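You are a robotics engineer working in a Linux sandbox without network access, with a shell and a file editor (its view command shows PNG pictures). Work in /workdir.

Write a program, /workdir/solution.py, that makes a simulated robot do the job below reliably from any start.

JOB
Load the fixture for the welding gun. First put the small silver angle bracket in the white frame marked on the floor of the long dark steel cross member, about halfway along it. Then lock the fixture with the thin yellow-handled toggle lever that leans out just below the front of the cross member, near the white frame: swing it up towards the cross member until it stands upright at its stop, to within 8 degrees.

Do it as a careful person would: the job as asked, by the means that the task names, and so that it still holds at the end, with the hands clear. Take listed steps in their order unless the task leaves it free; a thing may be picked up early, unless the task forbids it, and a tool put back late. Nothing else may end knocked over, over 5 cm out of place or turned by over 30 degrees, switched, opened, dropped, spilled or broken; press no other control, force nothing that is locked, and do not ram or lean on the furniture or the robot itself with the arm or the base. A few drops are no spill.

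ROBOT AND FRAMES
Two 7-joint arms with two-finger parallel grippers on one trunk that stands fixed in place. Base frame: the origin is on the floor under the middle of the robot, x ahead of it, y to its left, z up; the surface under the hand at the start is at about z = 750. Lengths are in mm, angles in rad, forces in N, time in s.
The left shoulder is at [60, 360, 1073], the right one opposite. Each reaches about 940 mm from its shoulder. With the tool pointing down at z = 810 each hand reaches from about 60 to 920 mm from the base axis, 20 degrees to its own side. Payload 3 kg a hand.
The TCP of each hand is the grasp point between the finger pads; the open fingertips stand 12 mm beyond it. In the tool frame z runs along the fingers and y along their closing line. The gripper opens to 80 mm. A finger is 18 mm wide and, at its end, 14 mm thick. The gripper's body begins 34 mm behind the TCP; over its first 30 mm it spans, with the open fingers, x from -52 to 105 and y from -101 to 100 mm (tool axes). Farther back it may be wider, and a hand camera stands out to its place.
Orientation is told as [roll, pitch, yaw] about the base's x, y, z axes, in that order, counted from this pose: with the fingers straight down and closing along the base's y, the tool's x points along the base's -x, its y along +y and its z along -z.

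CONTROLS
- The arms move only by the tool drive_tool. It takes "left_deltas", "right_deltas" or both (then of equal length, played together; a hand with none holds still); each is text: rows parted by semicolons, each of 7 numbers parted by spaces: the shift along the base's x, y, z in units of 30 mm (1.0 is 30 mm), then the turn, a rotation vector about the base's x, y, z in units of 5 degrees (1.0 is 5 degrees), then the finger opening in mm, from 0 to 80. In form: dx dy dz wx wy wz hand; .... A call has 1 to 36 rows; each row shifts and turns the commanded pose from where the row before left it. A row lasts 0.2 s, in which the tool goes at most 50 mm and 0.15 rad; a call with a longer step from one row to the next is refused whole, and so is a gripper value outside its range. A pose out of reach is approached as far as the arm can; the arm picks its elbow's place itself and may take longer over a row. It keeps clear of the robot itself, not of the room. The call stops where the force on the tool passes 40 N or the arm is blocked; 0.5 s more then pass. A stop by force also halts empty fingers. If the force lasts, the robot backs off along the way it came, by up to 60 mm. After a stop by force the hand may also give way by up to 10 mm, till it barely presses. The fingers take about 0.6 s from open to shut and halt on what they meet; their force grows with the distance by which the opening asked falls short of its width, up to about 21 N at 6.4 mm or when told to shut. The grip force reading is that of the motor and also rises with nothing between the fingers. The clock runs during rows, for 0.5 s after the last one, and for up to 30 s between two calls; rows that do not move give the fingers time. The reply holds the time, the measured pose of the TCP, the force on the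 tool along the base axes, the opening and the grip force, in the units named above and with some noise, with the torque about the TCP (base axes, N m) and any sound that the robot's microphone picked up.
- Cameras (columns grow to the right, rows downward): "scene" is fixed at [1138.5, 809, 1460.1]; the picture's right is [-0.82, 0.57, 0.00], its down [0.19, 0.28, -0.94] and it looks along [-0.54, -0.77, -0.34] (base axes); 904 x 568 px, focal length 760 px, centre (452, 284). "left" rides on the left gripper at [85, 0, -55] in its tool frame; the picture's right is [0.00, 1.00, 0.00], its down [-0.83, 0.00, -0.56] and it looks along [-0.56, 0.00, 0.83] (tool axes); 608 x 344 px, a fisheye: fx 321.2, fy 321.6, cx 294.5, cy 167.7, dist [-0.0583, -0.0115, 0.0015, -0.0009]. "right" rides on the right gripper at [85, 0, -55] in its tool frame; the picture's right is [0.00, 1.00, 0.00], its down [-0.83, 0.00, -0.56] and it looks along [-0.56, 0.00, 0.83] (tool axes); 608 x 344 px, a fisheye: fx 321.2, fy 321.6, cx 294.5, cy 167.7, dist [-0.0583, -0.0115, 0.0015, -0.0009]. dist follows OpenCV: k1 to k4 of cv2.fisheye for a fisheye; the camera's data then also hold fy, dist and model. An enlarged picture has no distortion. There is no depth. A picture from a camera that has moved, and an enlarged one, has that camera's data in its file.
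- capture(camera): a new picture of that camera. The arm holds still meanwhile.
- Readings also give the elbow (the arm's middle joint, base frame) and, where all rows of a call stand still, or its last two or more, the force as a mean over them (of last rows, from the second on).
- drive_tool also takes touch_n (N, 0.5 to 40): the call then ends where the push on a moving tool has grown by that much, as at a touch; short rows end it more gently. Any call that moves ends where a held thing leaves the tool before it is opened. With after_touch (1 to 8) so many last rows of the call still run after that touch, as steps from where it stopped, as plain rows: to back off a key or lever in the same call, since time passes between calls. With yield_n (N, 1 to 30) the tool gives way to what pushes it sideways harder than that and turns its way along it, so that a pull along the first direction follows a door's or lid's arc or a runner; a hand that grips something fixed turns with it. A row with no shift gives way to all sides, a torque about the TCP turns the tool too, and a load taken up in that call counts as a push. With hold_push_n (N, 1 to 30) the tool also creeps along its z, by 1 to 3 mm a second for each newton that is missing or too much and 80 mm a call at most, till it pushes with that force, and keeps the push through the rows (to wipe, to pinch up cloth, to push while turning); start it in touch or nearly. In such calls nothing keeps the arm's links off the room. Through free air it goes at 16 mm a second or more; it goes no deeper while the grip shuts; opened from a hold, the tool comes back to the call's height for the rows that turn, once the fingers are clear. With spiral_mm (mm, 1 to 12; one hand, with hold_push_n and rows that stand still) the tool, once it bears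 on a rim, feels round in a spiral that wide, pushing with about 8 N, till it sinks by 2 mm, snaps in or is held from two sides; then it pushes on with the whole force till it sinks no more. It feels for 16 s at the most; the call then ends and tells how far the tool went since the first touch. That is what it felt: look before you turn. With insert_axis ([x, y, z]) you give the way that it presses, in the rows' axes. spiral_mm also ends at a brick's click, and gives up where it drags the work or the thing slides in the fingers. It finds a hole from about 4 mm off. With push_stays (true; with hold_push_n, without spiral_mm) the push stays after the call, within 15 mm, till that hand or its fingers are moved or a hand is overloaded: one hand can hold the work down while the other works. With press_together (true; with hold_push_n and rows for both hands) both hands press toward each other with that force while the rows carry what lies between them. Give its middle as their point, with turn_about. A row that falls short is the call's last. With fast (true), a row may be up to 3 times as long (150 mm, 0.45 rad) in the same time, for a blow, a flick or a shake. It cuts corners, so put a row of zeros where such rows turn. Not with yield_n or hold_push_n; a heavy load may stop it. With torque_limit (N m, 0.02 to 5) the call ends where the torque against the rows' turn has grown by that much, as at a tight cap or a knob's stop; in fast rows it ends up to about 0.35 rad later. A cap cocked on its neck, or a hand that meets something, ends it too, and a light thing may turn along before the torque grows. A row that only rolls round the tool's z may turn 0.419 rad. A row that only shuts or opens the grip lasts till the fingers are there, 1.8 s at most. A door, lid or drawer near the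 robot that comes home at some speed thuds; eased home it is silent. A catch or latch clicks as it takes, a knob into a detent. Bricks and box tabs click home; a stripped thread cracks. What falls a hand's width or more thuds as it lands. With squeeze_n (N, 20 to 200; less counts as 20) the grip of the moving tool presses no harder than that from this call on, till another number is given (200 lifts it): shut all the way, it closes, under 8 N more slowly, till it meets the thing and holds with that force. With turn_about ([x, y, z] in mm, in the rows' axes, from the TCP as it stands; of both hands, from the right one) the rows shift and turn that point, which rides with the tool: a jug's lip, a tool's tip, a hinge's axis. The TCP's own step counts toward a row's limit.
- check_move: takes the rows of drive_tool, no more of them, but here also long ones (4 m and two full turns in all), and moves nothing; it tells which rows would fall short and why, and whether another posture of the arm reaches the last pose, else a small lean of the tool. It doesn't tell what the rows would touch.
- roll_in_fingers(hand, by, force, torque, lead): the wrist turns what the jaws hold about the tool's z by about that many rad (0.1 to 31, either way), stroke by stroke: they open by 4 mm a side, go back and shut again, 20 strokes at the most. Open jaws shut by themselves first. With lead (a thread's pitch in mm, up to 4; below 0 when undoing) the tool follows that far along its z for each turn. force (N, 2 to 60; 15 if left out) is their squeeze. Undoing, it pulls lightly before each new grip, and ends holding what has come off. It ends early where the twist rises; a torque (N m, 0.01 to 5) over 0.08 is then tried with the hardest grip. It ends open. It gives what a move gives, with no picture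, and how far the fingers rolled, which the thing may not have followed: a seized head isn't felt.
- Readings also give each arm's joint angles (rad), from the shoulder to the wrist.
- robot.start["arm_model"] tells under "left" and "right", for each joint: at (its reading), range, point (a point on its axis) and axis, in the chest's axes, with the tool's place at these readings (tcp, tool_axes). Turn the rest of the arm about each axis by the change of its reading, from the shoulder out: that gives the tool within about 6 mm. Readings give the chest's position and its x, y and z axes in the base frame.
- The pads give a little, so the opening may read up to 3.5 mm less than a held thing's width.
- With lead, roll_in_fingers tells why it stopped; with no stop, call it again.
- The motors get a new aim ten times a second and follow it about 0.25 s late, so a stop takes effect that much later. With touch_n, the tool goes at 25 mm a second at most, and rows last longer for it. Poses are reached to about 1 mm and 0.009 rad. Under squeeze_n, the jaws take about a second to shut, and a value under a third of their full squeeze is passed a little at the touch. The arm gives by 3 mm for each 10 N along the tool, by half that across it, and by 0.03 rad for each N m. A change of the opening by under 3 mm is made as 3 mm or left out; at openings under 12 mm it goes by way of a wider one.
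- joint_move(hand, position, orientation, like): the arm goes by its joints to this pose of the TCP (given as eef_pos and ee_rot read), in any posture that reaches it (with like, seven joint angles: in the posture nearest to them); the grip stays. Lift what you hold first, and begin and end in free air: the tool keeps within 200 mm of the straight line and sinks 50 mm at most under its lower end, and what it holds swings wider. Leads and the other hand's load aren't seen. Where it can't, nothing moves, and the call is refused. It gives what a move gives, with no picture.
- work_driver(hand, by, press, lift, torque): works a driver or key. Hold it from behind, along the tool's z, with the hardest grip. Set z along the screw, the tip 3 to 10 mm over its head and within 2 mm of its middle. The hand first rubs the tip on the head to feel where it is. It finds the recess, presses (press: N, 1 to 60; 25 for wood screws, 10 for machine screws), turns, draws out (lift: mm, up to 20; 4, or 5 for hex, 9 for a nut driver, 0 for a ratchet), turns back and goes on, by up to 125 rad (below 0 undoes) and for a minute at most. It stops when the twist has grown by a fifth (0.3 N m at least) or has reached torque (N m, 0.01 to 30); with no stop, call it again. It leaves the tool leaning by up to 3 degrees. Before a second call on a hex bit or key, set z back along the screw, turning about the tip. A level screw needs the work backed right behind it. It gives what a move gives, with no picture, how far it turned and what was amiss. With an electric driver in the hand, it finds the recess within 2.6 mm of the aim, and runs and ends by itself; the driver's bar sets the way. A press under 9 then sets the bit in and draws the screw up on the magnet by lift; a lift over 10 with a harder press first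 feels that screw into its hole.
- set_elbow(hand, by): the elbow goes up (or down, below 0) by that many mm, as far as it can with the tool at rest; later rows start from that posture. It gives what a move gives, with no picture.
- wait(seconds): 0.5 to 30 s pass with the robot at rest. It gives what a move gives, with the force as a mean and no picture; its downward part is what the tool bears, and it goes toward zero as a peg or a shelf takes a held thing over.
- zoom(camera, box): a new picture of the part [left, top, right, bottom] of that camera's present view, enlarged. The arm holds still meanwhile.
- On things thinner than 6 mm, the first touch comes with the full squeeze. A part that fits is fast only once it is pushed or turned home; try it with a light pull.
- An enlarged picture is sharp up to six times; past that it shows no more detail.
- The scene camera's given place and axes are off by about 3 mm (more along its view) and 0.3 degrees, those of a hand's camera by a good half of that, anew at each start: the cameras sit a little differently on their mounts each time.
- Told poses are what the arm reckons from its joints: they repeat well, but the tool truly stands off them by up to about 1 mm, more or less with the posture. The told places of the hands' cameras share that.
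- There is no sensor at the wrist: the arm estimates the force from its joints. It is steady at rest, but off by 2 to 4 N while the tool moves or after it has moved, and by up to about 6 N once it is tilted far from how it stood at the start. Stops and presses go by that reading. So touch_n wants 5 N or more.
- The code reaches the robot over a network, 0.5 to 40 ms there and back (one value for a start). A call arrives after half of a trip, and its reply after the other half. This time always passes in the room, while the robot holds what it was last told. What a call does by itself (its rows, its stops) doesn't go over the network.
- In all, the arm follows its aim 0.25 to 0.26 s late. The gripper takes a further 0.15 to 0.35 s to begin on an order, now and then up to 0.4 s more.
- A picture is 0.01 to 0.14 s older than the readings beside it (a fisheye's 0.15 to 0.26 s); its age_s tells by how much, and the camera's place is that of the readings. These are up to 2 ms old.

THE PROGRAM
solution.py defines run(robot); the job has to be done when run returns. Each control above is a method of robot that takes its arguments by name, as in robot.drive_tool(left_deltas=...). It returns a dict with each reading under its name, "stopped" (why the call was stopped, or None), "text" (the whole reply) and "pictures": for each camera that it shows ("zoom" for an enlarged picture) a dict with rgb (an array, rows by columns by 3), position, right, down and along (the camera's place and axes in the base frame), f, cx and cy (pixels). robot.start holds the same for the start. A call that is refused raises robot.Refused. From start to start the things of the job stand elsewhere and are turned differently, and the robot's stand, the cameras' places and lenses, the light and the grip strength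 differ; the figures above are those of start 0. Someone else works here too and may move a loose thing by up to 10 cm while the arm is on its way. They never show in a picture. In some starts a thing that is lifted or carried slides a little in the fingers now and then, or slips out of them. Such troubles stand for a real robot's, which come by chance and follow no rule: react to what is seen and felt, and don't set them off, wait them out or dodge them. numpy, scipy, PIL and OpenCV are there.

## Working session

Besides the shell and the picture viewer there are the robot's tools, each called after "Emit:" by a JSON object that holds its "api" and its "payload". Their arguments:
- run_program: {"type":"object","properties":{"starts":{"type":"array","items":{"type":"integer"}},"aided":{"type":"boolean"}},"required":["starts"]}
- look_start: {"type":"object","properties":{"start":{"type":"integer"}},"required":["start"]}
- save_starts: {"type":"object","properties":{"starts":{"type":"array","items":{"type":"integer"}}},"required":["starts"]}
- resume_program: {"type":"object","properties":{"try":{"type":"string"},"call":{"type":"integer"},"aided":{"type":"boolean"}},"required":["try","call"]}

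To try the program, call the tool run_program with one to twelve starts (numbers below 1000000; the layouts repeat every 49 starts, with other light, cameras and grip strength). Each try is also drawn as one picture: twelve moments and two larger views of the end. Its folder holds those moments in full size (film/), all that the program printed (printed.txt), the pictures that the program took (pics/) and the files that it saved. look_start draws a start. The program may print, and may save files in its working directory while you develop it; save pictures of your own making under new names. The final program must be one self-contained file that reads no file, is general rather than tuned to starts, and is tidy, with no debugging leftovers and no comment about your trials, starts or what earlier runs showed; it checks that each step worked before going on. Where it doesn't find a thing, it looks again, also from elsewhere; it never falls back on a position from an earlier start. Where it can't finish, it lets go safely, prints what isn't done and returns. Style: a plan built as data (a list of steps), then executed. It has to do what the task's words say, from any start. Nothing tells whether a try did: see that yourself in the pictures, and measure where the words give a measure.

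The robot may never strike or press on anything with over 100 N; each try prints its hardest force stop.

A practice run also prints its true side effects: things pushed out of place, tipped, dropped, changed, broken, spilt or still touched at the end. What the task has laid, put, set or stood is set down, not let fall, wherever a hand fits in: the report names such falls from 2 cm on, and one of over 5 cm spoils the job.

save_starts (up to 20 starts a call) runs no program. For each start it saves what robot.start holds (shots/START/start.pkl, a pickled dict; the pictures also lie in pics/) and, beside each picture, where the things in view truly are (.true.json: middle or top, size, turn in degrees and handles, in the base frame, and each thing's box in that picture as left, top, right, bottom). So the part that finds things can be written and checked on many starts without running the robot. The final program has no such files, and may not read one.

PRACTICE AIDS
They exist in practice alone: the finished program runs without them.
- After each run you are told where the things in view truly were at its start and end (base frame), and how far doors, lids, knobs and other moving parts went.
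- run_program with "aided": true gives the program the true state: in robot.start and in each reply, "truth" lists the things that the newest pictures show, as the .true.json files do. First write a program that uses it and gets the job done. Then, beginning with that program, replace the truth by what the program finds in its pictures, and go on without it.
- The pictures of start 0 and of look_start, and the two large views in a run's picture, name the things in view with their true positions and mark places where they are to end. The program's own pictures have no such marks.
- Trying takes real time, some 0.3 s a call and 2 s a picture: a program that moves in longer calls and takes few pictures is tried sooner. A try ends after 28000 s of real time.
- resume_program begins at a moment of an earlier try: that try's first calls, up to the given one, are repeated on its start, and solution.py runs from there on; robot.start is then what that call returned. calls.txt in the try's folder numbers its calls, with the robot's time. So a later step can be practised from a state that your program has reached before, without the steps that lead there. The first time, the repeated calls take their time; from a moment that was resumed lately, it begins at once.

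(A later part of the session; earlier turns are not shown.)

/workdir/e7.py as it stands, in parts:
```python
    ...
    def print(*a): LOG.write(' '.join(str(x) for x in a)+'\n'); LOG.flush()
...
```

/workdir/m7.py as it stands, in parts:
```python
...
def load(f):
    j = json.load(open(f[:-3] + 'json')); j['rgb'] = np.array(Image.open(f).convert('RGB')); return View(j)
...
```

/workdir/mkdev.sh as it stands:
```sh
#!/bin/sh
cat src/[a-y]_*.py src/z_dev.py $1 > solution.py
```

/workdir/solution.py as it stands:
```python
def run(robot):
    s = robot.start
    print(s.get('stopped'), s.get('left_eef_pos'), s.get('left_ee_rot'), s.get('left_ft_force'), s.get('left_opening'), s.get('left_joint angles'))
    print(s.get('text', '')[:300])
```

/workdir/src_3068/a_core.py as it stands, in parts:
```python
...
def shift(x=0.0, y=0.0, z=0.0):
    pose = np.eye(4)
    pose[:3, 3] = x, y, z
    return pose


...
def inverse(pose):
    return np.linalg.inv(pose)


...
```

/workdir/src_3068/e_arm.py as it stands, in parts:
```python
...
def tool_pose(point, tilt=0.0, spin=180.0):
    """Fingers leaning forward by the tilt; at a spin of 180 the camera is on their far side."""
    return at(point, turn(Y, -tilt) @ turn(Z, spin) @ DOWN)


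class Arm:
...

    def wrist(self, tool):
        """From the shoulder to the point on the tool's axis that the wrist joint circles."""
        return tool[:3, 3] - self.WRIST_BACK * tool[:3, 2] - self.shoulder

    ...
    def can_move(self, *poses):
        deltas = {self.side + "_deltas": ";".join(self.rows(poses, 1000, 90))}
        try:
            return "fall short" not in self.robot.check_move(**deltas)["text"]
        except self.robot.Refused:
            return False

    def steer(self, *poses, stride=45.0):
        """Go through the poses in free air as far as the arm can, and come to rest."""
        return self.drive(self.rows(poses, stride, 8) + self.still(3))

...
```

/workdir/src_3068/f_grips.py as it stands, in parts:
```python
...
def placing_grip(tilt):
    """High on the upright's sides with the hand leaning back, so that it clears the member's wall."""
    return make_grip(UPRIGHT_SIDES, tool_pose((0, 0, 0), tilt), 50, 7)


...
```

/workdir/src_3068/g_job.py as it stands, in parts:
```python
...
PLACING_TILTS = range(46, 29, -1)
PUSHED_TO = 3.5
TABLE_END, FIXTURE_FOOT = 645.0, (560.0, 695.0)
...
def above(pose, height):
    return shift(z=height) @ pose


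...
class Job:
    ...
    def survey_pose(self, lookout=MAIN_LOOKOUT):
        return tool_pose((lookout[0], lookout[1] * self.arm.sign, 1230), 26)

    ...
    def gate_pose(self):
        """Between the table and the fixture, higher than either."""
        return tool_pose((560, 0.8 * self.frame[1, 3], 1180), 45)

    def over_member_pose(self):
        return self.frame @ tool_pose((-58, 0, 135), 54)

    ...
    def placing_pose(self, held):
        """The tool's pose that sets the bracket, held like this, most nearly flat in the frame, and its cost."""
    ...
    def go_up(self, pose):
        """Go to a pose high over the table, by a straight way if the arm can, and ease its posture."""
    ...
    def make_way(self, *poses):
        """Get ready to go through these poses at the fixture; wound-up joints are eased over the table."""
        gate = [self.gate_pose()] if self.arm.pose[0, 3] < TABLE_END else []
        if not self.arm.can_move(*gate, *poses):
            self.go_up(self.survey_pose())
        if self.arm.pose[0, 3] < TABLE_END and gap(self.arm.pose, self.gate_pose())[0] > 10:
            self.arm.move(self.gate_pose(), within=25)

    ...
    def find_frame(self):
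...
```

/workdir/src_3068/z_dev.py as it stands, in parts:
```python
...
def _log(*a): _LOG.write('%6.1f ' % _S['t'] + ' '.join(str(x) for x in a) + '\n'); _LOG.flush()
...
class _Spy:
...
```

```bash
cd /workdir; ls runs/062_start5969/pics | grep png | tr '\n' ' '; python3 - <<'E'
from PIL import Image
import glob
fs=['runs/062_start5969/pics/%s_zoom.png'%n for n in ('102','106','124','222','226','244','314','318','320')]
import os
fs=[f for f in fs if os.path.exists(f)]
W=Image.new('RGB',(1200,1200))
for i,f in enumerate(fs): W.paste(Image.open(f).convert('RGB').resize((400,400)),(400*(i%3),400*(i//3)))
W.save('v/s5969.png'); print(fs)
E
```

```text
000_left.png 000_right.png 000_scene.png 006_zoom.png 007_zoom.png 016_left.png 025_left.png 026_zoom.png 029_zoom.png 036_zoom.png 041_zoom.png 065_left.png 066_zoom.png 069_zoom.png 076_zoom.png 081_zoom.png 101_left.png 102_zoom.png 105_zoom.png 111_zoom.png 116_zoom.png 125_zoom.png 126_zoom.png 130_zoom.png 151_zoom.png 164_zoom.png 166_zoom.png 175_left.png 176_zoom.png 179_zoom.png 184_zoom.png 189_zoom.png 206_left.png 207_zoom.png 209_zoom.png 215_zoom.png 219_zoom.png 237_left.png 238_zoom.png 240_zoom.png 245_zoom.png 250_zoom.png 258_zoom.png 259_zoom.png 263_zoom.png 282_zoom.png 295_zoom.png 297_zoom.png 306_left.png 307_zoom.png 309_zoom.png 315_zoom.png 319_zoom.png 336_left.png 337_zoom.png 339_zoom.png 344_zoom.png 348_zoom.png 357_zoom.png 358_zoom.png 361_zoom.png 363_zoom.png 368_zoom.png 372_zoom.png 374_zoom.png 387_zoom.png 389_zoom.png ['runs/062_start5969/pics/102_zoom.png']
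```

View /workdir/v/s5969.png

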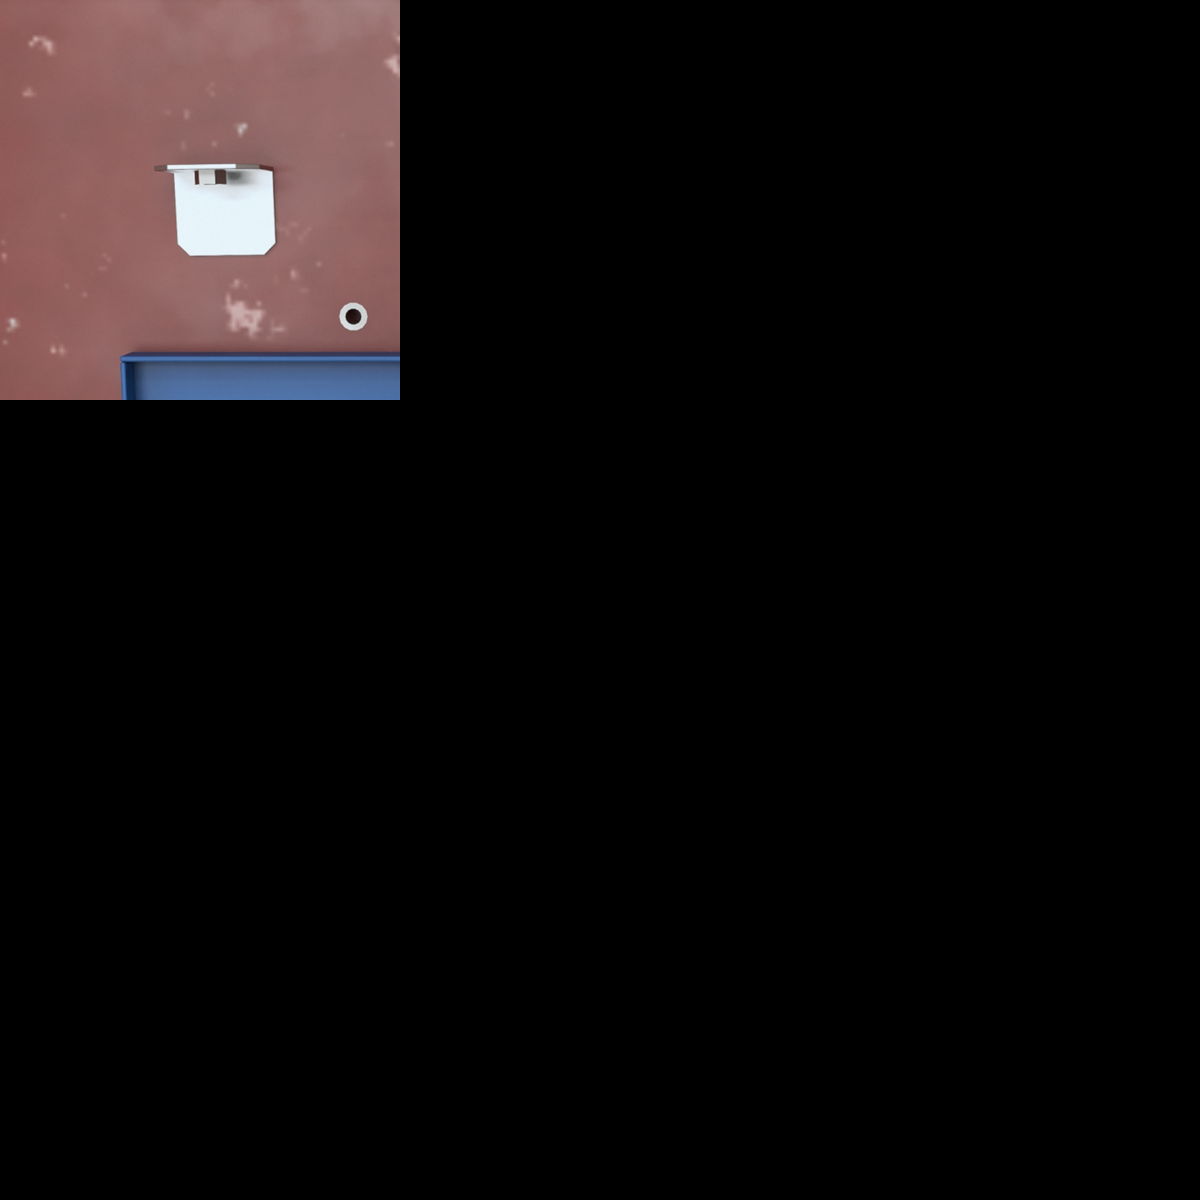

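Emit:
{"api": "resume_program", "payload": {"try": "062_start5969", "call": 98}}

```text
start 5969: the program ran to its end; ended at 157 s after 0 calls; force stops 0; side effects: bracket is still touched; picture: runs/066_start5969/film.png
truly, at the start (base frame, mm): reinforcing bracket middle [320.0, 165.0, 775.0], turned -90.0 degrees; white frame in the cross member top [970.0, 320.0, 1043.0], turned -90.0 degrees; yellow toggle lever middle [779.0, 216.0, 992.0], turned to 60.0 degrees (shut 0.0, open 60.0)
truly, at the end (base frame, mm): reinforcing bracket middle [455.0, 266.0, 1163.0], turned -90.0 degrees; white frame in the cross member top [970.0, 320.0, 1043.0], turned -90.0 degrees; yellow toggle lever middle [779.0, 216.0, 992.0], turned to 60.0 degrees (shut 0.0, open 60.0); worn electrode cap middle [530.0, 165.0, 761.0], turned -90.0 degrees
truly, parts that move: yellow toggle lever turns from 0 (shut) to 60 (open) degrees: 60 at the start, 60 to 60 on the way, 60 at the end
None [470.2, 266.3, 1180.2] [0.004, 0.735, -3.14] [-1.1, -1.4, -0.2] 49.1 [0.963, -0.949, -0.588, 2.676, -1.093, 0.85, -2.145]
t: 156.8
left_eef_pos: [470.2, 266.3, 1180.2]
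left_ee_rot: [0.004, 0.735, -3.14]
left_ft_force: [-1.1, -1.4, -0.2]
left_mean force: [-1.01, -1.17, 0.29]
left_moment: [0.06, -0.17, 0.03]
left_opening: 49.1
left_grip_force: 35.9
left_joint angles: [0.963, -0.949, -0.588, 2.676, -1.093, 0.85, -2.145]
l
```

```bash
cd /workdir; python3 - <<'E'
import glob,re,pickle
rows=[]
for f in sorted(glob.glob('runs/0[3-6]*/log.txt')):
    L=[l for l in open(f) if '== ' in l]
    for i,l in enumerate(L[:-2]):
        if 'fetch_bracket ok' in l and 'carry_to_frame ok [' in L[i+1]:
            q=lambda s: eval(re.findall(r'\[[^\[\]]*\](?= \(\d+s real)',s)[0])
            rows.append((q(l),q(L[i+1]),L[i+2].split('==')[1][:45],f[5:18]))
rows.sort(key=lambda r:r[0][0])
print(len(rows))
for r in rows:
    if abs(r[0][0]-0.5)>0.45 or abs(r[1][0])>1.2 or 'short' in r[2]: print(r)
s=pickle.load(open(glob.glob('shots/*/start.pkl')[0],'rb')); print(s['arm_model']['left']['range'])
E
```

```text
52
([-0.1, 1.0, -0.0, 0.8, 0.1, 0.5, -3.3], [-0.1, 1.0, -0.0, 0.8, 0.1, 0.5, -3.3], ' set_in_frame ok  [-0.1, 0.9, -0.0, 0.8, 0.1,', '042_start3221')
([-0.1, 1.0, -0.0, 0.8, 0.1, 0.5, -3.3], [-0.1, 1.0, -0.0, 0.8, 0.1, 0.5, -3.3], ' put_aside ok  [0.5, -0.7, 0.1, 2.4, -0.2, 1.', '042_start3221')
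([-0.1, 1.0, -0.0, 0.7, 0.1, 0.6, -3.3], [-0.1, 1.0, -0.0, 0.7, 0.1, 0.6, -3.3], ' set_in_frame ok  [-0.1, 0.9, -0.0, 0.8, 0.1,', '042_start3221')
([-0.1, 1.0, -0.0, 0.8, 0.1, 0.5, -3.3], [-0.1, 1.0, -0.0, 0.8, 0.1, 0.5, -3.3], ' set_in_frame ok  [-0.1, 0.9, -0.0, 0.8, 0.1,', '051_start1967')
([-0.1, 1.0, -0.0, 0.8, 0.1, 0.6, -3.3], [-0.1, 1.0, -0.0, 0.8, 0.1, 0.6, -3.3], ' put_aside ok  [0.5, -0.7, 0.1, 2.4, -0.2, 1.', '051_start1967')
([-0.1, 1.0, -0.0, 0.8, 0.1, 0.5, -3.3], [-0.1, 1.0, -0.0, 0.8, 0.1, 0.5, -3.3], ' set_in_frame ok  [-0.1, 0.9, -0.0, 0.8, 0.1,', '053_start1967')
([-0.1, 1.0, -0.0, 0.7, 0.1, 0.6, -3.3], [-0.1, 1.0, -0.0, 0.7, 0.1, 0.6, -3.3], ' put_aside ok  [0.5, -0.7, 0.1, 2.4, -0.2, 1.', '053_start1967')
([-0.1, 1.0, -0.0, 0.8, 0.1, 0.5, -3.3], [-0.1, 1.0, -0.0, 0.8, 0.1, 0.5, -3.3], ' set_in_frame ok  [-0.1, 1.0, -0.0, 0.8, 0.1,', '053_start1967')
([-0.0, 1.0, -0.1, 0.8, 0.2, 0.5, -3.3], [-0.0, 1.0, -0.1, 0.8, 0.2, 0.5, -3.3], ' set_in_frame ok  [-0.0, 0.9, -0.0, 0.8, 0.2,', '051_start1967')
([-0.0, 1.0, -0.0, 0.8, 0.1, 0.5, -3.3], [-0.0, 1.0, -0.0, 0.8, 0.1, 0.5, -3.3], ' put_aside ok  [0.5, -0.7, 0.1, 2.4, -0.2, 1.', '051_start1967')
([-0.0, 1.0, -0.1, 0.8, 0.2, 0.5, -3.3], [-0.0, 1.0, -0.1, 0.8, 0.2, 0.5, -3.3], ' set_in_frame ok  [-0.1, 1.0, -0.0, 0.8, 0.2,', '051_start1967')
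[[-2.86234, 2.86234], [-1.72788, 1.72788], [-2.86234, 2.86234], [0.10472, 3.03687], [-2.86234, 2.86234], [-0.57596, 3.12414], [-3.64774, 2.07694]]
```

```bash
cd /workdir; cat > p18.py <<'E'

def run(robot):
    robot = _Spy(robot); job = Job(robot); job.find_frame(); arm = job.arm
    q = lambda: np.round(arm.reading['left_joint angles'], 2).tolist()
    for x, y in ((460, 140), (460, 200), (440, 266), (470, 266), (500, 266), (470, 330), (470, 400), (470, 20)):
        job.go_up(job.survey_pose())
        arm.steer(tool_pose((x, y, 1060), 26), tool_pose((x - 10, y, 860), 42))
        arm.steer(tool_pose((x, y, 920), 42), tool_pose((x, y, 1180), 42)); q0 = q()
        aim = job.placing_pose(inverse(placing_grip(43).tool))[0]
        can = arm.can_move(job.gate_pose(), job.over_member_pose(), above(aim, 35), aim)
        arm.steer(job.gate_pose()); q1 = q()
        arm.steer(job.over_member_pose(), stride=35); q2 = q()
        arm.steer(shift(-10, 0, 35) @ aim, above(aim, 14), stride=20)
        _log('##', (x, y), can, q0[:4], q1[:4], q2[:4], q()[:4], '%.1f %.1f' % gap(arm.pose, above(aim, 14)))
    job.go_up(job.survey_pose())
E
./mkdev.sh p18.py
```

```text
(no output)
```

Emit:
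{"api": "run_program", "payload": {"starts": [5969,5867,5816], "aided": true}}

```text
start 5969: the program ran to its end; ended at 232 s after 116 calls; force stops 0; side effects: none; picture: runs/067_start5969/film.png
truly, at the start (base frame, mm): reinforcing bracket middle [320.0, 165.0, 775.0], turned -90.0 degrees; white frame in the cross member top [970.0, 320.0, 1043.0], turned -90.0 degrees; yellow toggle lever middle [779.0, 216.0, 992.0], turned to 60.0 degrees (shut 0.0, open 60.0)
truly, at the end (base frame, mm): reinforcing bracket middle [320.0, 165.0, 775.0], turned -90.0 degrees; white frame in the cross member top [970.0, 320.0, 1043.0], turned -90.0 degrees; yellow toggle lever middle [779.0, 216.0, 992.0], turned to 60.0 degrees (shut 0.0, open 60.0)
truly, parts that move: yellow toggle lever turns from 0 (shut) to 60 (open) degrees: 60 at the start, 60 to 60 on the way, 60 at the end; inner left clamp arm turns from -3 (shut) to 100 (open) degrees: -0.4 at the start, -0.4 to -0.4 on the way, -0.4 at the end; upper electrode arm turns from -11 (shut) to 4 (open) degrees: 0 at the start, 0 to 0 on the way, 0 at the end; inner right clamp arm turns from -3 (shut) to 100 (open) degrees: -0.4 at the start, -0.4 to -0.4 on the way, -0.4 at the end; outer left clamp arm turns from -3 (shut) to 100 (open) degrees: -0.4 at the start, -0.4 to -0.4 on the way, -0.4 at the end; clamp switch turns from 0 (shut) to 60 (open) degrees: 0 at the start, 0 to 0 on the way, 0 at the end; blue reset button slides from 0 (shut) to 4 (open) mm: -0 at the start, -0 to -0 on the way, -0 at the end; weld switch turns from 0 (shut) to 60 (open) degrees: 0 at the start, 0 to 0 on the way, 0 at the end

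start 5867: the program ran to its end; ended at 238 s after 116 calls; force stops 0; side effects: none; picture: runs/067_start5867/film.png
truly, at the start (base frame, mm): reinforcing bracket middle [320.0, 269.0, 775.0], turned -90.0 degrees; white frame in the cross member top [970.0, 420.0, 1043.0], turned -90.0 degrees; yellow toggle lever middle [779.0, 316.0, 992.0], turned to 60.0 degrees (shut 0.0, open 60.0)
truly, at the end (base frame, mm): reinforcing bracket middle [320.0, 269.0, 775.0], turned -90.0 degrees; white frame in the cross member top [970.0, 420.0, 1043.0], turned -90.0 degrees; yellow toggle lever middle [779.0, 316.0, 992.0], turned to 60.0 degrees (shut 0.0, open 60.0)
truly, parts that move: yellow toggle lever turns from 0 (shut) to 60 (open) degrees: 60 at the start, 60 to 60 on the way, 60 at the end; inner right clamp arm turns from -3 (shut) to 100 (open) degrees: -0.4 at the start, -0.4 to -0.4 on the way, -0.4 at the end; clamp switch turns from 0 (shut) to 60 (open) degrees: 0 at the start, 0 to 0 on the way, 0 at the end; blue reset button slides from 0 (shut) to 4 (open) mm: -0 at the start, -0 to -0 on the way, -0 at the end; inner left clamp arm turns from -3 (shut) to 100 (open) degrees: -0.4 at the start, -0.4 to -0.4 on the way, -0.4 at the end; upper electrode arm turns from -11 (shut) to 4 (open) degrees: 0 at the start, 0 to 0 on the way, 0 at the end; outer left clamp arm turns from -3 (shut) to 100 (open) degrees: -0.4 at the start, -0.4 to -0.4 on the way, -0.4 at the end; weld switch turns from 0 (shut) to 60 (open) degrees: 0 at the start, 0 to 0 on the way, 0 at the end

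start 5816: the program ran to its end; ended at 230 s after 116 calls; force stops 0; side effects: none; picture: runs/067_start5816/film.png
truly, at the start (base frame, mm): reinforcing bracket middle [320.0, -95.0, 775.0], turned -90.0 degrees; white frame in the cross member top [970.0, 220.0, 1043.0], turned -90.0 degrees; yellow toggle lever middle [779.0, 116.0, 992.0], turned to 60.0 degrees (shut 0.0, open 60.0)
truly, at the end (base frame, mm): reinforcing bracket middle [320.0, -95.0, 775.0], turned -90.0 degrees; white frame in the cross member top [970.0, 220.0, 1043.0], turned -90.0 degrees; yellow toggle lever middle [779.0, 116.0, 992.0], turned to 60.0 degrees (shut 0.0, open 60.0)
truly, parts that move: yellow toggle lever turns from 0 (shut) to 60 (open) degrees: 60 at the start, 60 to 60 on the way, 60 at the end; inner left clamp arm turns from -3 (shut) to 100 (open) degrees: -0.4 at the start, -0.4 to -0.4 on the way, -0.4 at the end; upper electrode arm turns from -11 (shut) to 4 (open) degrees: 0 at the start, 0 to 0 on the way, 0 at the end; inner right clamp arm turns from -3 (shut) to 100 (open) degrees: -0.4 at the start, -0.4 to -0.4 on the way, -0.4 at the end; outer left clamp arm turns from -3 (shut) to 100 (open) degrees: -0.4 at the start, -0.4 to -0.4 on the way, -0.4 at the end
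```

```bash
cd /workdir; for d in runs/067_*; do echo $d; grep -E '##|stop|failed' $d/log.txt | cut -c1-200; done
```

```text
runs/067_start5816
  37.0 ## (460, 140) True [0.46, -0.62, 0.09, 2.61] [0.36, -0.39, -0.01, 2.45] [0.14, 0.62, 0.02, 1.26] [0.13, 1.13, 0.07, 0.58] 1.0 0.1
  62.5 ## (460, 200) True [0.63, -0.74, -0.18, 2.68] [0.58, -0.39, -0.22, 2.44] [0.28, 0.63, -0.16, 1.27] [0.19, 1.14, -0.1, 0.56] 0.6 0.3
  88.0 ## (440, 266) True [0.92, -1.04, -0.51, 2.74] [1.1, -0.48, -0.65, 2.4] [0.49, 0.67, -0.46, 1.26] [0.29, 1.15, -0.38, 0.6] 0.6 0.6
 114.3 ## (470, 266) True [0.96, -0.96, -0.59, 2.68] [1.13, -0.5, -0.68, 2.4] [0.5, 0.68, -0.46, 1.26] [0.29, 1.15, -0.38, 0.59] 0.7 0.4
 141.6 ## (500, 266) True [0.64, -0.72, -0.39, 2.64] [0.66, -0.4, -0.29, 2.43] [0.32, 0.63, -0.22, 1.27] [0.21, 1.14, -0.15, 0.58] 0.5 0.2
 167.6 ## (470, 330) True [0.85, -1.05, -0.65, 2.71] [1.1, -0.49, -0.66, 2.4] [0.49, 0.67, -0.44, 1.27] [0.27, 1.18, -0.35, 0.53] 0.7 0.2
 194.7 ## (470, 400) True [0.68, -1.08, -0.7, 2.72] [0.92, -0.44, -0.52, 2.41] [0.44, 0.66, -0.38, 1.27] [0.26, 1.15, -0.29, 0.56] 0.8 0.3
 219.9 ## (470, 20) True [0.52, -0.35, 0.25, 2.34] [0.4, -0.38, -0.04, 2.45] [0.16, 0.63, -0.0, 1.26] [0.14, 1.13, 0.05, 0.58] 0.6 0.2
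runs/067_start5867
  36.7 ## (460, 140) False [0.46, -0.63, 0.09, 2.61] [0.42, -0.53, -0.39, 2.57] [0.05, 0.61, -0.14, 1.32] [-0.01, 1.14, -0.16, 0.56] 0.7 0.3
  63.3 ## (460, 200) False [0.61, -0.74, -0.17, 2.68] [0.56, -0.56, -0.53, 2.55] [0.11, 0.62, -0.22, 1.31] [0.0, 1.15, -0.19, 0.54] 0.9 0.3
  89.8 ## (440, 266) True [0.92, -1.04, -0.52, 2.74] [1.0, -0.78, -0.86, 2.5] [2.37, -0.93, -2.03, 1.24] [2.83, -1.3, -2.12, 0.46] 0.9 0.3
 117.2 ## (470, 266) True [0.96, -0.94, -0.58, 2.67] [1.01, -0.79, -0.87, 2.5] [2.37, -0.94, -2.02, 1.23] [2.83, -1.31, -2.1, 0.46] 1.4 0.3
 145.2 ## (500, 266) True [0.63, -0.71, -0.38, 2.64] [0.62, -0.58, -0.58, 2.55] [0.12, 0.62, -0.24, 1.31] [-0.01, 1.16, -0.19, 0.51] 1.2 0.3
 171.6 ## (470, 330) True [0.85, -1.05, -0.66, 2.71] [0.99, -0.77, -0.86, 2.5] [2.37, -0.92, -2.04, 1.24] [2.83, -1.3, -2.12, 0.46] 1.0 0.2
 199.4 ## (470, 400) True [0.68, -1.08, -0.71, 2.72] [0.84, -0.67, -0.75, 2.52] [2.45, -0.83, -2.22, 1.25] [2.86, -1.28, -2.24, 0.44] 0.9 0.1
 225.7 ## (470, 20) True [0.51, -0.35, 0.25, 2.34] [0.43, -0.53, -0.41, 2.57] [0.06, 0.61, -0.15, 1.32] [-0.01, 1.16, -0.17, 0.52] 0.4 0.1
runs/067_start5969
  35.8 ## (460, 140) True [0.45, -0.63, 0.1, 2.61] [0.37, -0.47, -0.18, 2.53] [0.13, 0.58, -0.1, 1.38] [0.07, 1.11, -0.06, 0.58] 0.5 0.2
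  61.1 ## (460, 200) False [0.64, -0.74, -0.19, 2.67] [0.59, -0.49, -0.39, 2.52] [0.3, 0.6, -0.31, 1.36] [0.14, 1.12, -0.27, 0.58] 0.3 0.4
  88.1 ## (440, 266) False [0.92, -1.04, -0.52, 2.74] [1.05, -0.64, -0.76, 2.47] [2.57, -0.78, -2.24, 1.28] [2.86, -1.44, -1.51, 0.54] 2.5 0.2
 115.0 ## (470, 266) True [0.96, -0.95, -0.59, 2.67] [1.07, -0.65, -0.77, 2.47] [2.55, -0.8, -2.21, 1.28] [2.86, -1.43, -1.52, 0.54] 2.6 0.1
 142.7 ## (500, 266) True [0.62, -0.71, -0.37, 2.64] [0.62, -0.5, -0.41, 2.51] [0.31, 0.6, -0.33, 1.37] [0.14, 1.16, -0.3, 0.52] 0.8 0.2
 169.0 ## (470, 330) False [0.84, -1.04, -0.64, 2.71] [1.03, -0.63, -0.74, 2.47] [2.58, -0.77, -2.28, 1.28] [2.86, -1.45, -1.45, 0.55] 2.2 0.3
 196.3 ## (470, 400) True [0.68, -1.09, -0.71, 2.72] [0.9, -0.57, -0.64, 2.48] [0.43, 0.64, -0.5, 1.34] [0.2, 1.15, -0.46, 0.57] 1.2 0.5
 221.7 ## (470, 20) False [0.52, -0.35, 0.25, 2.34] [0.41, -0.47, -0.22, 2.53] [0.17, 0.58, -0.16, 1.36] [0.09, 1.1, -0.13, 0.61] 0.8 0.4
```

```bash
cd /workdir; python3 - <<'E'
p='src/e_arm.py'; s=open(p).read()
s=s.replace('''    def wrist(self, tool):
''','''    def wound_up(self):
        """Whether the upper arm is rolled so far that stretching out would turn the shoulder to its limit."""
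        return abs(self.reading[self.side + "_joint angles"][2]) > 0.45

    def wrist(self, tool):
''')
open(p,'w').write(s)
p='src/g_job.py'; s=open(p).read()
s=s.replace('''        if not self.arm.can_move(*gate, *poses):
''','''        if (gate and self.arm.wound_up()) or not self.arm.can_move(*gate, *poses):
''')
s=s.replace('PUSHED_TO = 3.5','PUSHED_TO = 6.0')
open(p,'w').write(s)
E
diff -r src src_3068; cat src/[a-y]_*.py > solution.py; awk 'length>120' solution.py; md5sum solution.py; python3 - <<'E'
import ast,re
src=open('/workdir/solution.py').read(); t=ast.parse(src)
names=set()
for n in ast.walk(t):
    if isinstance(n,(ast.FunctionDef,ast.ClassDef)): names.add(n.name)
    if isinstance(n,ast.Name) and isinstance(n.ctx,ast.Store) and n.id.isupper(): names.add(n.id)
    if isinstance(n,ast.alias): names.add(n.asname or n.name)
    if isinstance(n,ast.Attribute) and isinstance(n.ctx,ast.Store): names.add(n.attr)
print([n for n in names if len(re.findall(r'\b'+re.escape(n)+r'\b',src))<2])
for n in (7000,7051,7102,7153,7204,7255,7306,7357,7408,7459,7510,7561): print(n%49,end=' ')
E
```

```text
diff -r src/e_arm.py src_3068/e_arm.py
40,43d39
<     def wound_up(self):
<         """Whether the upper arm is rolled so far that stretching out would turn the shoulder to its limit."""
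<         return abs(self.reading[self.side + "_joint angles"][2]) > 0.45
< 
diff -r src/g_job.py src_3068/g_job.py
8c8
< PUSHED_TO = 6.0
---
> PUSHED_TO = 3.5
114c114
<         if (gate and self.arm.wound_up()) or not self.arm.can_move(*gate, *poses):
---
>         if not self.arm.can_move(*gate, *poses):
17912bd8b5ed3bf3a4283eb2911ae58c  solution.py
['run']
42 44 46 48 1 3 5 7 9 11 13 15 
```

Emit:
{"api": "run_program", "payload": {"starts": [7030,7081,7132,7183,7234,7285,7336,7387,7438,7489,7540,7591]}}

```text
start 7030: the program ran to its end; ended at 118 s after 73 calls; force stops 0; side effects: none; picture: runs/068_start7030/film.png
truly, at the start (base frame, mm): reinforcing bracket middle [320.0, -53.0, 775.0], turned -90.0 degrees; white frame in the cross member top [970.0, 170.0, 1043.0], turned -90.0 degrees; yellow toggle lever middle [779.0, 66.0, 992.0], turned to 60.0 degrees (shut 0.0, open 60.0)
truly, at the end (base frame, mm): reinforcing bracket middle [971.0, 169.0, 1065.0], turned -91.0 degrees; white frame in the cross member top [970.0, 170.0, 1043.0], turned -90.0 degrees; yellow toggle lever middle [826.0, 66.0, 993.0], turned to -0.1 degrees (shut 0.0, open 60.0); steel cross member middle [970.0, 150.0, 1070.0], turned -90.0 degrees; worn electrode cap middle [530.0, 15.0, 761.0], turned -90.0 degrees
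truly, parts that move: yellow toggle lever turns from 0 (shut) to 60 (open) degrees: 60 at the start, -0.1 to 60 on the way, -0.1 at the end; inner left clamp arm turns from -3 (shut) to 100 (open) degrees: -0.4 at the start, -0.4 to -0.4 on the way, -0.4 at the end; clamp switch turns from 0 (shut) to 60 (open) degrees: 0 at the start, 0 to 0 on the way, 0 at the end; blue reset button slides from 0 (shut) to 4 (open) mm: -0 at the start, -0 to -0 on the way, -0 at the end; upper electrode arm turns from -11 (shut) to 4 (open) degrees: 0 at the start, 0 to 0 on the way, 0 at the end; inner right clamp arm turns from -3 (shut) to 100 (open) degrees: -0.4 at the start, -0.4 to -0.4 on the way, -0.4 at the end; outer left clamp arm turns from -3 (shut) to 100 (open) degrees: -0.4 at the start, -0.4 to -0.4 on the way, -0.4 at the end
The bracket is in the white frame and the lever is locked.

start 7081: the program ran to its end; ended at 446 s after 268 calls; force stops 0; side effects: none; picture: runs/068_start7081/film.png
truly, at the start (base frame, mm): reinforcing bracket middle [274.0, -300.0, 775.0], turned -90.0 degrees; white frame in the cross member top [970.0, -180.0, 1043.0], turned -90.0 degrees; yellow toggle lever middle [779.0, -284.0, 992.0], turned to 60.0 degrees (shut 0.0, open 60.0)
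truly, at the end (base frame, mm): reinforcing bracket middle [971.0, -179.0, 1065.0], turned -90.0 degrees; white frame in the cross member top [970.0, -180.0, 1043.0], turned -90.0 degrees; yellow toggle lever middle [826.0, -284.0, 993.0], turned to -0.1 degrees (shut 0.0, open 60.0); steel cross member middle [970.0, -200.0, 1070.0], turned -90.0 degrees
truly, parts that move: yellow toggle lever turns from 0 (shut) to 60 (open) degrees: 60 at the start, -0.1 to 60 on the way, -0.1 at the end; outer left clamp arm turns from -3 (shut) to 100 (open) degrees: -0.4 at the start, -0.4 to -0.4 on the way, -0.4 at the end; inner left clamp arm turns from -3 (shut) to 100 (open) degrees: -0.4 at the start, -0.4 to -0.4 on the way, -0.4 at the end; green weld button slides from 0 (shut) to 4 (open) mm: -0 at the start, -0 to -0 on the way, -0 at the end; inner right clamp arm turns from -3 (shut) to 100 (open) degrees: -0.4 at the start, -0.4 to -0.4 on the way, -0.4 at the end; upper electrode arm turns from -11 (shut) to 4 (open) degrees: 0 at the start, 0 to 0 on the way, 0 at the end
Could not pick up the bracket: the right hand fell short of its aim
Could not pick up the bracket: the bracket slipped in or out of the fingers
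Could not pick up the bracket: the bracket is not where it was
Could not pick up the bracket: the bracket slipped in or out of the fingers
Could not pick up the bracket: the bracket slipped in or out of the fingers
The bracket is in the white frame and the lever is locked.

start 7132: the program ran to its end; ended at 297 s after 177 calls; force stops 0; side effects: none; picture: runs/068_start7132/film.png
truly, at the start (base frame, mm): reinforcing bracket middle [287.0, 100.0, 775.0], turned -90.0 degrees; white frame in the cross member top [970.0, 220.0, 1043.0], turned -90.0 degrees; yellow toggle lever middle [779.0, 116.0, 992.0], turned to 60.0 degrees (shut 0.0, open 60.0)
truly, at the end (base frame, mm): reinforcing bracket middle [971.0, 220.0, 1065.0], turned -90.0 degrees; white frame in the cross member top [970.0, 220.0, 1043.0], turned -90.0 degrees; yellow toggle lever middle [826.0, 116.0, 993.0], turned to -0.1 degrees (shut 0.0, open 60.0); steel cross member middle [970.0, 200.0, 1070.0], turned -90.0 degrees; worn electrode cap middle [530.0, 65.0, 761.0], turned -90.0 degrees; worn electrode cap middle [550.0, 20.0, 761.0], turned -90.0 degrees
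truly, parts that move: yellow toggle lever turns from 0 (shut) to 60 (open) degrees: 60 at the start, -0.1 to 60 on the way, -0.1 at the end; inner left clamp arm turns from -3 (shut) to 100 (open) degrees: -0.4 at the start, -0.4 to -0.4 on the way, -0.4 at the end; upper electrode arm turns from -11 (shut) to 4 (open) degrees: 0 at the start, 0 to 0 on the way, 0 at the end; inner right clamp arm turns from -3 (shut) to 100 (open) degrees: -0.4 at the start, -0.4 to -0.4 on the way, -0.4 at the end; outer left clamp arm turns from -3 (shut) to 100 (open) degrees: -0.4 at the start, -0.4 to -0.4 on the way, -0.4 at the end
Could not pick up the bracket: the bracket is not where it was
Could not pick up the bracket: the bracket slipped in or out of the fingers
Could not pick up the bracket: the bracket slipped in or out of the fingers
The bracket is in the white frame and the lever is locked.

start 7183: the program ran to its end; ended at 115 s after 73 calls; force stops 0; side effects: none; picture: runs/068_start7183/film.png
truly, at the start (base frame, mm): reinforcing bracket middle [351.0, 100.0, 775.0], turned -90.0 degrees; white frame in the cross member top [970.0, 220.0, 1043.0], turned -90.0 degrees; yellow toggle lever middle [779.0, 116.0, 992.0], turned to 60.0 degrees (shut 0.0, open 60.0)
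truly, at the end (base frame, mm): reinforcing bracket middle [969.0, 220.0, 1065.0], turned -90.0 degrees; white frame in the cross member top [970.0, 220.0, 1043.0], turned -90.0 degrees; yellow toggle lever middle [826.0, 116.0, 993.0], turned to -0.1 degrees (shut 0.0, open 60.0); steel cross member middle [970.0, 200.0, 1070.0], turned -90.0 degrees; worn electrode cap middle [530.0, 65.0, 761.0], turned -90.0 degrees; worn electrode cap middle [550.0, 20.0, 761.0], turned -90.0 degrees
truly, parts that move: yellow toggle lever turns from 0 (shut) to 60 (open) degrees: 60 at the start, -0.1 to 60 on the way, -0.1 at the end; green weld button slides from 0 (shut) to 4 (open) mm: -0 at the start, -0 to -0 on the way, -0 at the end; white jaw button slides from 0 (shut) to 4 (open) mm: -0 at the start, -0 to -0 on the way, -0 at the end; inner left clamp arm turns from -3 (shut) to 100 (open) degrees: -0.4 at the start, -0.4 to -0.4 on the way, -0.4 at the end; upper electrode arm turns from -11 (shut) to 4 (open) degrees: 0 at the start, 0 to 0 on the way, 0 at the end; inner right clamp arm turns from -3 (shut) to 100 (open) degrees: -0.4 at the start, -0.4 to -0.4 on the way, -0.4 at the end; outer left clamp arm turns from -3 (shut) to 100 (open) degrees: -0.4 at the start, -0.4 to -0.4 on the way, -0.4 at the end
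The bracket is in the white frame and the lever is locked.

start 7234: the program ran to its end; ended at 119 s after 73 calls; force stops 0; side effects: none; picture: runs/068_start7234/film.png
truly, at the start (base frame, mm): reinforcing bracket middle [353.0, 100.0, 775.0], turned -90.0 degrees; white frame in the cross member top [970.0, 220.0, 1043.0], turned -90.0 degrees; yellow toggle lever middle [779.0, 116.0, 992.0], turned to 60.0 degrees (shut 0.0, open 60.0)
truly, at the end (base frame, mm): reinforcing bracket middle [970.0, 220.0, 1065.0], turned -90.0 degrees; white frame in the cross member top [970.0, 220.0, 1043.0], turned -90.0 degrees; yellow toggle lever middle [826.0, 116.0, 993.0], turned to -0.1 degrees (shut 0.0, open 60.0); steel cross member middle [970.0, 200.0, 1070.0], turned -90.0 degrees; worn electrode cap middle [530.0, 65.0, 761.0], turned -90.0 degrees; worn electrode cap middle [550.0, 20.0, 761.0], turned -90.0 degrees
truly, parts that move: yellow toggle lever turns from 0 (shut) to 60 (open) degrees: 60 at the start, -0.1 to 60 on the way, -0.1 at the end; green weld button slides from 0 (shut) to 4 (open) mm: -0 at the start, -0 to -0 on the way, -0 at the end; white jaw button slides from 0 (shut) to 4 (open) mm: -0 at the start, -0 to -0 on the way, -0 at the end; inner left clamp arm turns from -3 (shut) to 100 (open) degrees: -0.4 at the start, -0.4 to -0.4 on the way, -0.4 at the end; upper electrode arm turns from -11 (shut) to 4 (open) degrees: 0 at the start, 0 to 0 on the way, 0 at the end; inner right clamp arm turns from -3 (shut) to 100 (open) degrees: -0.4 at the start, -0.4 to -0.4 on the way, -0.4 at the end; outer left clamp arm turns from -3 (shut) to 100 (open) degrees: -0.4 at the start, -0.4 to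 -0.4 on the way, -0.4 at the end
The bracket is in the white frame and the lever is locked.

start 7285: the program ran to its end; ended at 122 s after 78 calls; force stops 0; side effects: none; picture: runs/068_start7285/film.png
truly, at the start (base frame, mm): reinforcing bracket middle [320.0, 263.0, 775.0], turned -90.0 degrees; white frame in the cross member top [970.0, 320.0, 1043.0], turned -90.0 degrees; yellow toggle lever middle [779.0, 216.0, 992.0], turned to 60.0 degrees (shut 0.0, open 60.0)
truly, at the end (base frame, mm): reinforcing bracket middle [971.0, 319.0, 1065.0], turned -90.0 degrees; white frame in the cross member top [970.0, 320.0, 1043.0], turned -90.0 degrees; yellow toggle lever middle [826.0, 216.0, 993.0], turned to -0.1 degrees (shut 0.0, open 60.0); steel cross member middle [970.0, 300.0, 1070.0], turned -90.0 degrees; worn electrode cap middle [530.0, 165.0, 761.0], turned -90.0 degrees; worn electrode cap middle [550.0, 120.0, 761.0], turned -90.0 degrees
truly, parts that move: yellow toggle lever turns from 0 (shut) to 60 (open) degrees: 60 at the start, -0.1 to 60 on the way, -0.1 at the end; green weld button slides from 0 (shut) to 4 (open) mm: -0 at the start, -0 to -0 on the way, -0 at the end; white jaw button slides from 0 (shut) to 4 (open) mm: -0 at the start, -0 to -0 on the way, -0 at the end; inner left clamp arm turns from -3 (shut) to 100 (open) degrees: -0.4 at the start, -0.4 to -0.4 on the way, -0.4 at the end; upper electrode arm turns from -11 (shut) to 4 (open) degrees: 0 at the start, 0 to 0 on the way, 0 at the end; inner right clamp arm turns from -3 (shut) to 100 (open) degrees: -0.4 at the start, -0.4 to -0.4 on the way, -0.4 at the end; outer left clamp arm turns from -3 (shut) to 100 (open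) degrees: -0.4 at the start, -0.4 to -0.4 on the way, -0.4 at the end
The bracket is in the white frame and the lever is locked.

start 7336: the program ran to its end; ended at 248 s after 156 calls; force stops 0; side effects: none; picture: runs/068_start7336/film.png
truly, at the start (base frame, mm): reinforcing bracket middle [320.0, 196.0, 775.0], turned -90.0 degrees; white frame in the cross member top [970.0, 220.0, 1043.0], turned -90.0 degrees; yellow toggle lever middle [779.0, 116.0, 992.0], turned to 60.0 degrees (shut 0.0, open 60.0)
truly, at the end (base frame, mm): reinforcing bracket middle [971.0, 220.0, 1065.0], turned -90.0 degrees; white frame in the cross member top [970.0, 220.0, 1043.0], turned -90.0 degrees; yellow toggle lever middle [826.0, 116.0, 993.0], turned to -0.1 degrees (shut 0.0, open 60.0); steel cross member middle [970.0, 200.0, 1070.0], turned -90.0 degrees; worn electrode cap middle [530.0, 65.0, 761.0], turned -90.0 degrees; worn electrode cap middle [550.0, 20.0, 761.0], turned -90.0 degrees
truly, parts that move: yellow toggle lever turns from 0 (shut) to 60 (open) degrees: 60 at the start, -0.1 to 60 on the way, -0.1 at the end; green weld button slides from 0 (shut) to 4 (open) mm: -0 at the start, -0 to -0 on the way, -0 at the end; inner left clamp arm turns from -3 (shut) to 100 (open) degrees: -0.4 at the start, -0.4 to -0.4 on the way, -0.4 at the end; upper electrode arm turns from -11 (shut) to 4 (open) degrees: 0 at the start, 0 to 0 on the way, 0 at the end; inner right clamp arm turns from -3 (shut) to 100 (open) degrees: -0.4 at the start, -0.4 to -0.4 on the way, -0.4 at the end; outer left clamp arm turns from -3 (shut) to 100 (open) degrees: -0.4 at the start, -0.4 to -0.4 on the way, -0.4 at the end
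Could not pick up the bracket: the bracket is not where it was
Could not pick up the bracket: the bracket slipped in or out of the fingers
Could not pick up the bracket: the bracket slipped in or out of the fingers
The bracket is in the white frame and the lever is locked.

start 7387: the program ran to its end; ended at 534 s after 320 calls; force stops 0; side effects: none; picture: runs/068_start7387/film.png
truly, at the start (base frame, mm): reinforcing bracket middle [320.0, 138.0, 775.0], turned -90.0 degrees; white frame in the cross member top [970.0, 170.0, 1043.0], turned -90.0 degrees; yellow toggle lever middle [779.0, 66.0, 992.0], turned to 60.0 degrees (shut 0.0, open 60.0)
truly, at the end (base frame, mm): reinforcing bracket middle [970.0, 170.0, 1065.0], turned -90.0 degrees; white frame in the cross member top [970.0, 170.0, 1043.0], turned -90.0 degrees; yellow toggle lever middle [826.0, 66.0, 993.0], turned to -0.1 degrees (shut 0.0, open 60.0); steel cross member middle [970.0, 150.0, 1070.0], turned -90.0 degrees; worn electrode cap middle [530.0, 15.0, 761.0], turned -90.0 degrees
truly, parts that move: yellow toggle lever turns from 0 (shut) to 60 (open) degrees: 60 at the start, -0.1 to 60 on the way, -0.1 at the end; green weld button slides from 0 (shut) to 4 (open) mm: -0 at the start, -0 to -0 on the way, -0 at the end; white jaw button slides from 0 (shut) to 4 (open) mm: -0 at the start, -0 to -0 on the way, -0 at the end; inner left clamp arm turns from -3 (shut) to 100 (open) degrees: -0.4 at the start, -0.4 to -0.4 on the way, -0.4 at the end; upper electrode arm turns from -11 (shut) to 4 (open) degrees: 0 at the start, 0 to 0 on the way, 0 at the end; inner right clamp arm turns from -3 (shut) to 100 (open) degrees: -0.4 at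 the start, -0.4 to -0.4 on the way, -0.4 at the end; outer left clamp arm turns from -3 (shut) to 100 (open) degrees: -0.4 at the start, -0.4 to -0.4 on the way, -0.4 at the end
Could not pick up the bracket: the bracket slipped in or out of the fingers
Could not pick up the bracket: the bracket slipped in or out of the fingers
Could not pick up the bracket: the bracket slipped in or out of the fingers
Could not pick up the bracket: the bracket slipped in or out of the fingers
Could not pick up the bracket: the bracket slipped in or out of the fingers
Could not pick up the bracket: the bracket slipped in or out of the fingers
The bracket is in the white frame and the lever is locked.

start 7438: the program ran to its end; ended at 169 s after 93 calls; force stops 0; side effects: none; picture: runs/068_start7438/film.png
truly, at the start (base frame, mm): reinforcing bracket middle [320.0, -69.0, 775.0], turned -90.0 degrees; white frame in the cross member top [970.0, 220.0, 1043.0], turned -90.0 degrees; yellow toggle lever middle [779.0, 116.0, 992.0], turned to 60.0 degrees (shut 0.0, open 60.0)
truly, at the end (base frame, mm): reinforcing bracket middle [971.0, 220.0, 1065.0], turned -89.0 degrees; white frame in the cross member top [970.0, 220.0, 1043.0], turned -90.0 degrees; yellow toggle lever middle [826.0, 116.0, 993.0], turned to -0.1 degrees (shut 0.0, open 60.0); steel cross member middle [970.0, 200.0, 1070.0], turned -90.0 degrees; worn electrode cap middle [530.0, 65.0, 761.0], turned -90.0 degrees; worn electrode cap middle [550.0, 20.0, 761.0], turned -90.0 degrees
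truly, parts that move: yellow toggle lever turns from 0 (shut) to 60 (open) degrees: 60 at the start, -0.1 to 60 on the way, -0.1 at the end; inner left clamp arm turns from -3 (shut) to 100 (open) degrees: -0.4 at the start, -0.4 to -0.4 on the way, -0.4 at the end; clamp switch turns from 0 (shut) to 60 (open) degrees: 0 at the start, 0 to 0 on the way, 0 at the end; blue reset button slides from 0 (shut) to 4 (open) mm: -0 at the start, -0 to -0 on the way, -0 at the end; weld switch turns from 0 (shut) to 60 (open) degrees: 0 at the start, 0 to 0 on the way, 0 at the end; zero count button slides from 0 (shut) to 4 (open) mm: -0 at the start, -0 to -0 on the way, -0 at the end; program dial turns from 0 (shut) to 90 (open) degrees: 0 at the start, 0 to 0 on the way, 0 at the end; red stop button slides from 0 (shut) to 8 (open) mm: 0 at the start, 0 to 0 on the way, 0 at the end
Could not pick up the bracket: the bracket is not where it was
The bracket is in the white frame and the lever is locked.

start 7489: the program ran to its end; ended at 119 s after 74 calls; force stops 0; side effects: none; picture: runs/068_start7489/film.png
truly, at the start (base frame, mm): reinforcing bracket middle [320.0, 170.0, 775.0], turned -90.0 degrees; white frame in the cross member top [970.0, 220.0, 1043.0], turned -90.0 degrees; yellow toggle lever middle [779.0, 116.0, 992.0], turned to 60.0 degrees (shut 0.0, open 60.0)
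truly, at the end (base frame, mm): reinforcing bracket middle [970.0, 219.0, 1065.0], turned -90.0 degrees; white frame in the cross member top [970.0, 220.0, 1043.0], turned -90.0 degrees; yellow toggle lever middle [826.0, 116.0, 993.0], turned to -0.1 degrees (shut 0.0, open 60.0); steel cross member middle [970.0, 200.0, 1070.0], turned -90.0 degrees; worn electrode cap middle [530.0, 65.0, 761.0], turned -90.0 degrees; worn electrode cap middle [550.0, 20.0, 761.0], turned -90.0 degrees
truly, parts that move: yellow toggle lever turns from 0 (shut) to 60 (open) degrees: 60 at the start, -0.1 to 60 on the way, -0.1 at the end; inner left clamp arm turns from -3 (shut) to 100 (open) degrees: -0.4 at the start, -0.4 to -0.4 on the way, -0.4 at the end; upper electrode arm turns from -11 (shut) to 4 (open) degrees: 0 at the start, 0 to 0 on the way, 0 at the end; inner right clamp arm turns from -3 (shut) to 100 (open) degrees: -0.4 at the start, -0.4 to -0.4 on the way, -0.4 at the end; outer left clamp arm turns from -3 (shut) to 100 (open) degrees: -0.4 at the start, -0.4 to -0.4 on the way, -0.4 at the end
The bracket is in the white frame and the lever is locked.

start 7540: the program ran to its end; ended at 121 s after 73 calls; force stops 0; side effects: none; picture: runs/068_start7540/film.png
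truly, at the start (base frame, mm): reinforcing bracket middle [320.0, -103.0, 775.0], turned -90.0 degrees; white frame in the cross member top [970.0, 170.0, 1043.0], turned -90.0 degrees; yellow toggle lever middle [779.0, 66.0, 992.0], turned to 60.0 degrees (shut 0.0, open 60.0)
truly, at the end (base frame, mm): reinforcing bracket middle [971.0, 170.0, 1065.0], turned -90.0 degrees; white frame in the cross member top [970.0, 170.0, 1043.0], turned -90.0 degrees; yellow toggle lever middle [826.0, 66.0, 993.0], turned to -0.1 degrees (shut 0.0, open 60.0); steel cross member middle [970.0, 150.0, 1070.0], turned -90.0 degrees; worn electrode cap middle [530.0, 15.0, 761.0], turned -90.0 degrees
truly, parts that move: yellow toggle lever turns from 0 (shut) to 60 (open) degrees: 60 at the start, -0.1 to 60 on the way, -0.1 at the end; inner left clamp arm turns from -3 (shut) to 100 (open) degrees: -0.4 at the start, -0.4 to -0.4 on the way, -0.4 at the end; clamp switch turns from 0 (shut) to 60 (open) degrees: 0 at the start, 0 to 0 on the way, 0 at the end; blue reset button slides from 0 (shut) to 4 (open) mm: -0 at the start, -0 to -0 on the way, -0 at the end; weld switch turns from 0 (shut) to 60 (open) degrees: 0 at the start, 0 to 0 on the way, 0 at the end; zero count button slides from 0 (shut) to 4 (open) mm: -0 at the start, -0 to -0 on the way, -0 at the end; upper electrode arm turns from -11 (shut) to 4 (open) degrees: 0 at the start, 0 to 0 on the way, 0 at the end; inner right clamp arm turns from -3 (shut) to 100 (open) degrees: -0.4 at the start, -0.4 to -0.4 on the way, -0.4 at the end
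The bracket is in the white frame and the lever is locked.

start 7591: the program ran to its end; ended at 129 s after 79 calls; force stops 0; side effects: none; picture: runs/068_start7591/film.png
truly, at the start (base frame, mm): reinforcing bracket middle [320.0, 165.0, 775.0], turned -90.0 degrees; white frame in the cross member top [970.0, 320.0, 1043.0], turned -90.0 degrees; yellow toggle lever middle [779.0, 216.0, 992.0], turned to 60.0 degrees (shut 0.0, open 60.0)
truly, at the end (base frame, mm): reinforcing bracket middle [971.0, 319.0, 1065.0], turned -90.0 degrees; white frame in the cross member top [970.0, 320.0, 1043.0], turned -90.0 degrees; yellow toggle lever middle [826.0, 216.0, 993.0], turned to -0.1 degrees (shut 0.0, open 60.0); steel cross member middle [970.0, 300.0, 1070.0], turned -90.0 degrees; worn electrode cap middle [530.0, 165.0, 761.0], turned -90.0 degrees; worn electrode cap middle [550.0, 120.0, 761.0], turned -90.0 degrees
truly, parts that move: yellow toggle lever turns from 0 (shut) to 60 (open) degrees: 60 at the start, -0.1 to 60 on the way, -0.1 at the end; green weld button slides from 0 (shut) to 4 (open) mm: -0 at the start, -0 to -0 on the way, -0 at the end; white jaw button slides from 0 (shut) to 4 (open) mm: -0 at the start, -0 to -0 on the way, -0 at the end; inner left clamp arm turns from -3 (shut) to 100 (open) degrees: -0.4 at the start, -0.4 to -0.4 on the way, -0.4 at the end; upper electrode arm turns from -11 (shut) to 4 (open) degrees: 0 at the start, 0 to 0 on the way, 0 at the end; inner right clamp arm turns from -3 (shut) to 100 (open) degrees: -0.4 at the start, -0.4 to -0.4 on the way, -0.4 at the end; outer left clamp arm turns from -3 (shut) to 100 (open) degrees: -0.4 at the start, -0.4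 to -0.4 on the way, -0.4 at the end
The bracket is in the white frame and the lever is locked.
```

```bash
cd /workdir; cp solution.py final_1791.py; cp -r src src_1791; md5sum solution.py
```

```text
17912bd8b5ed3bf3a4283eb2911ae58c  solution.py
```

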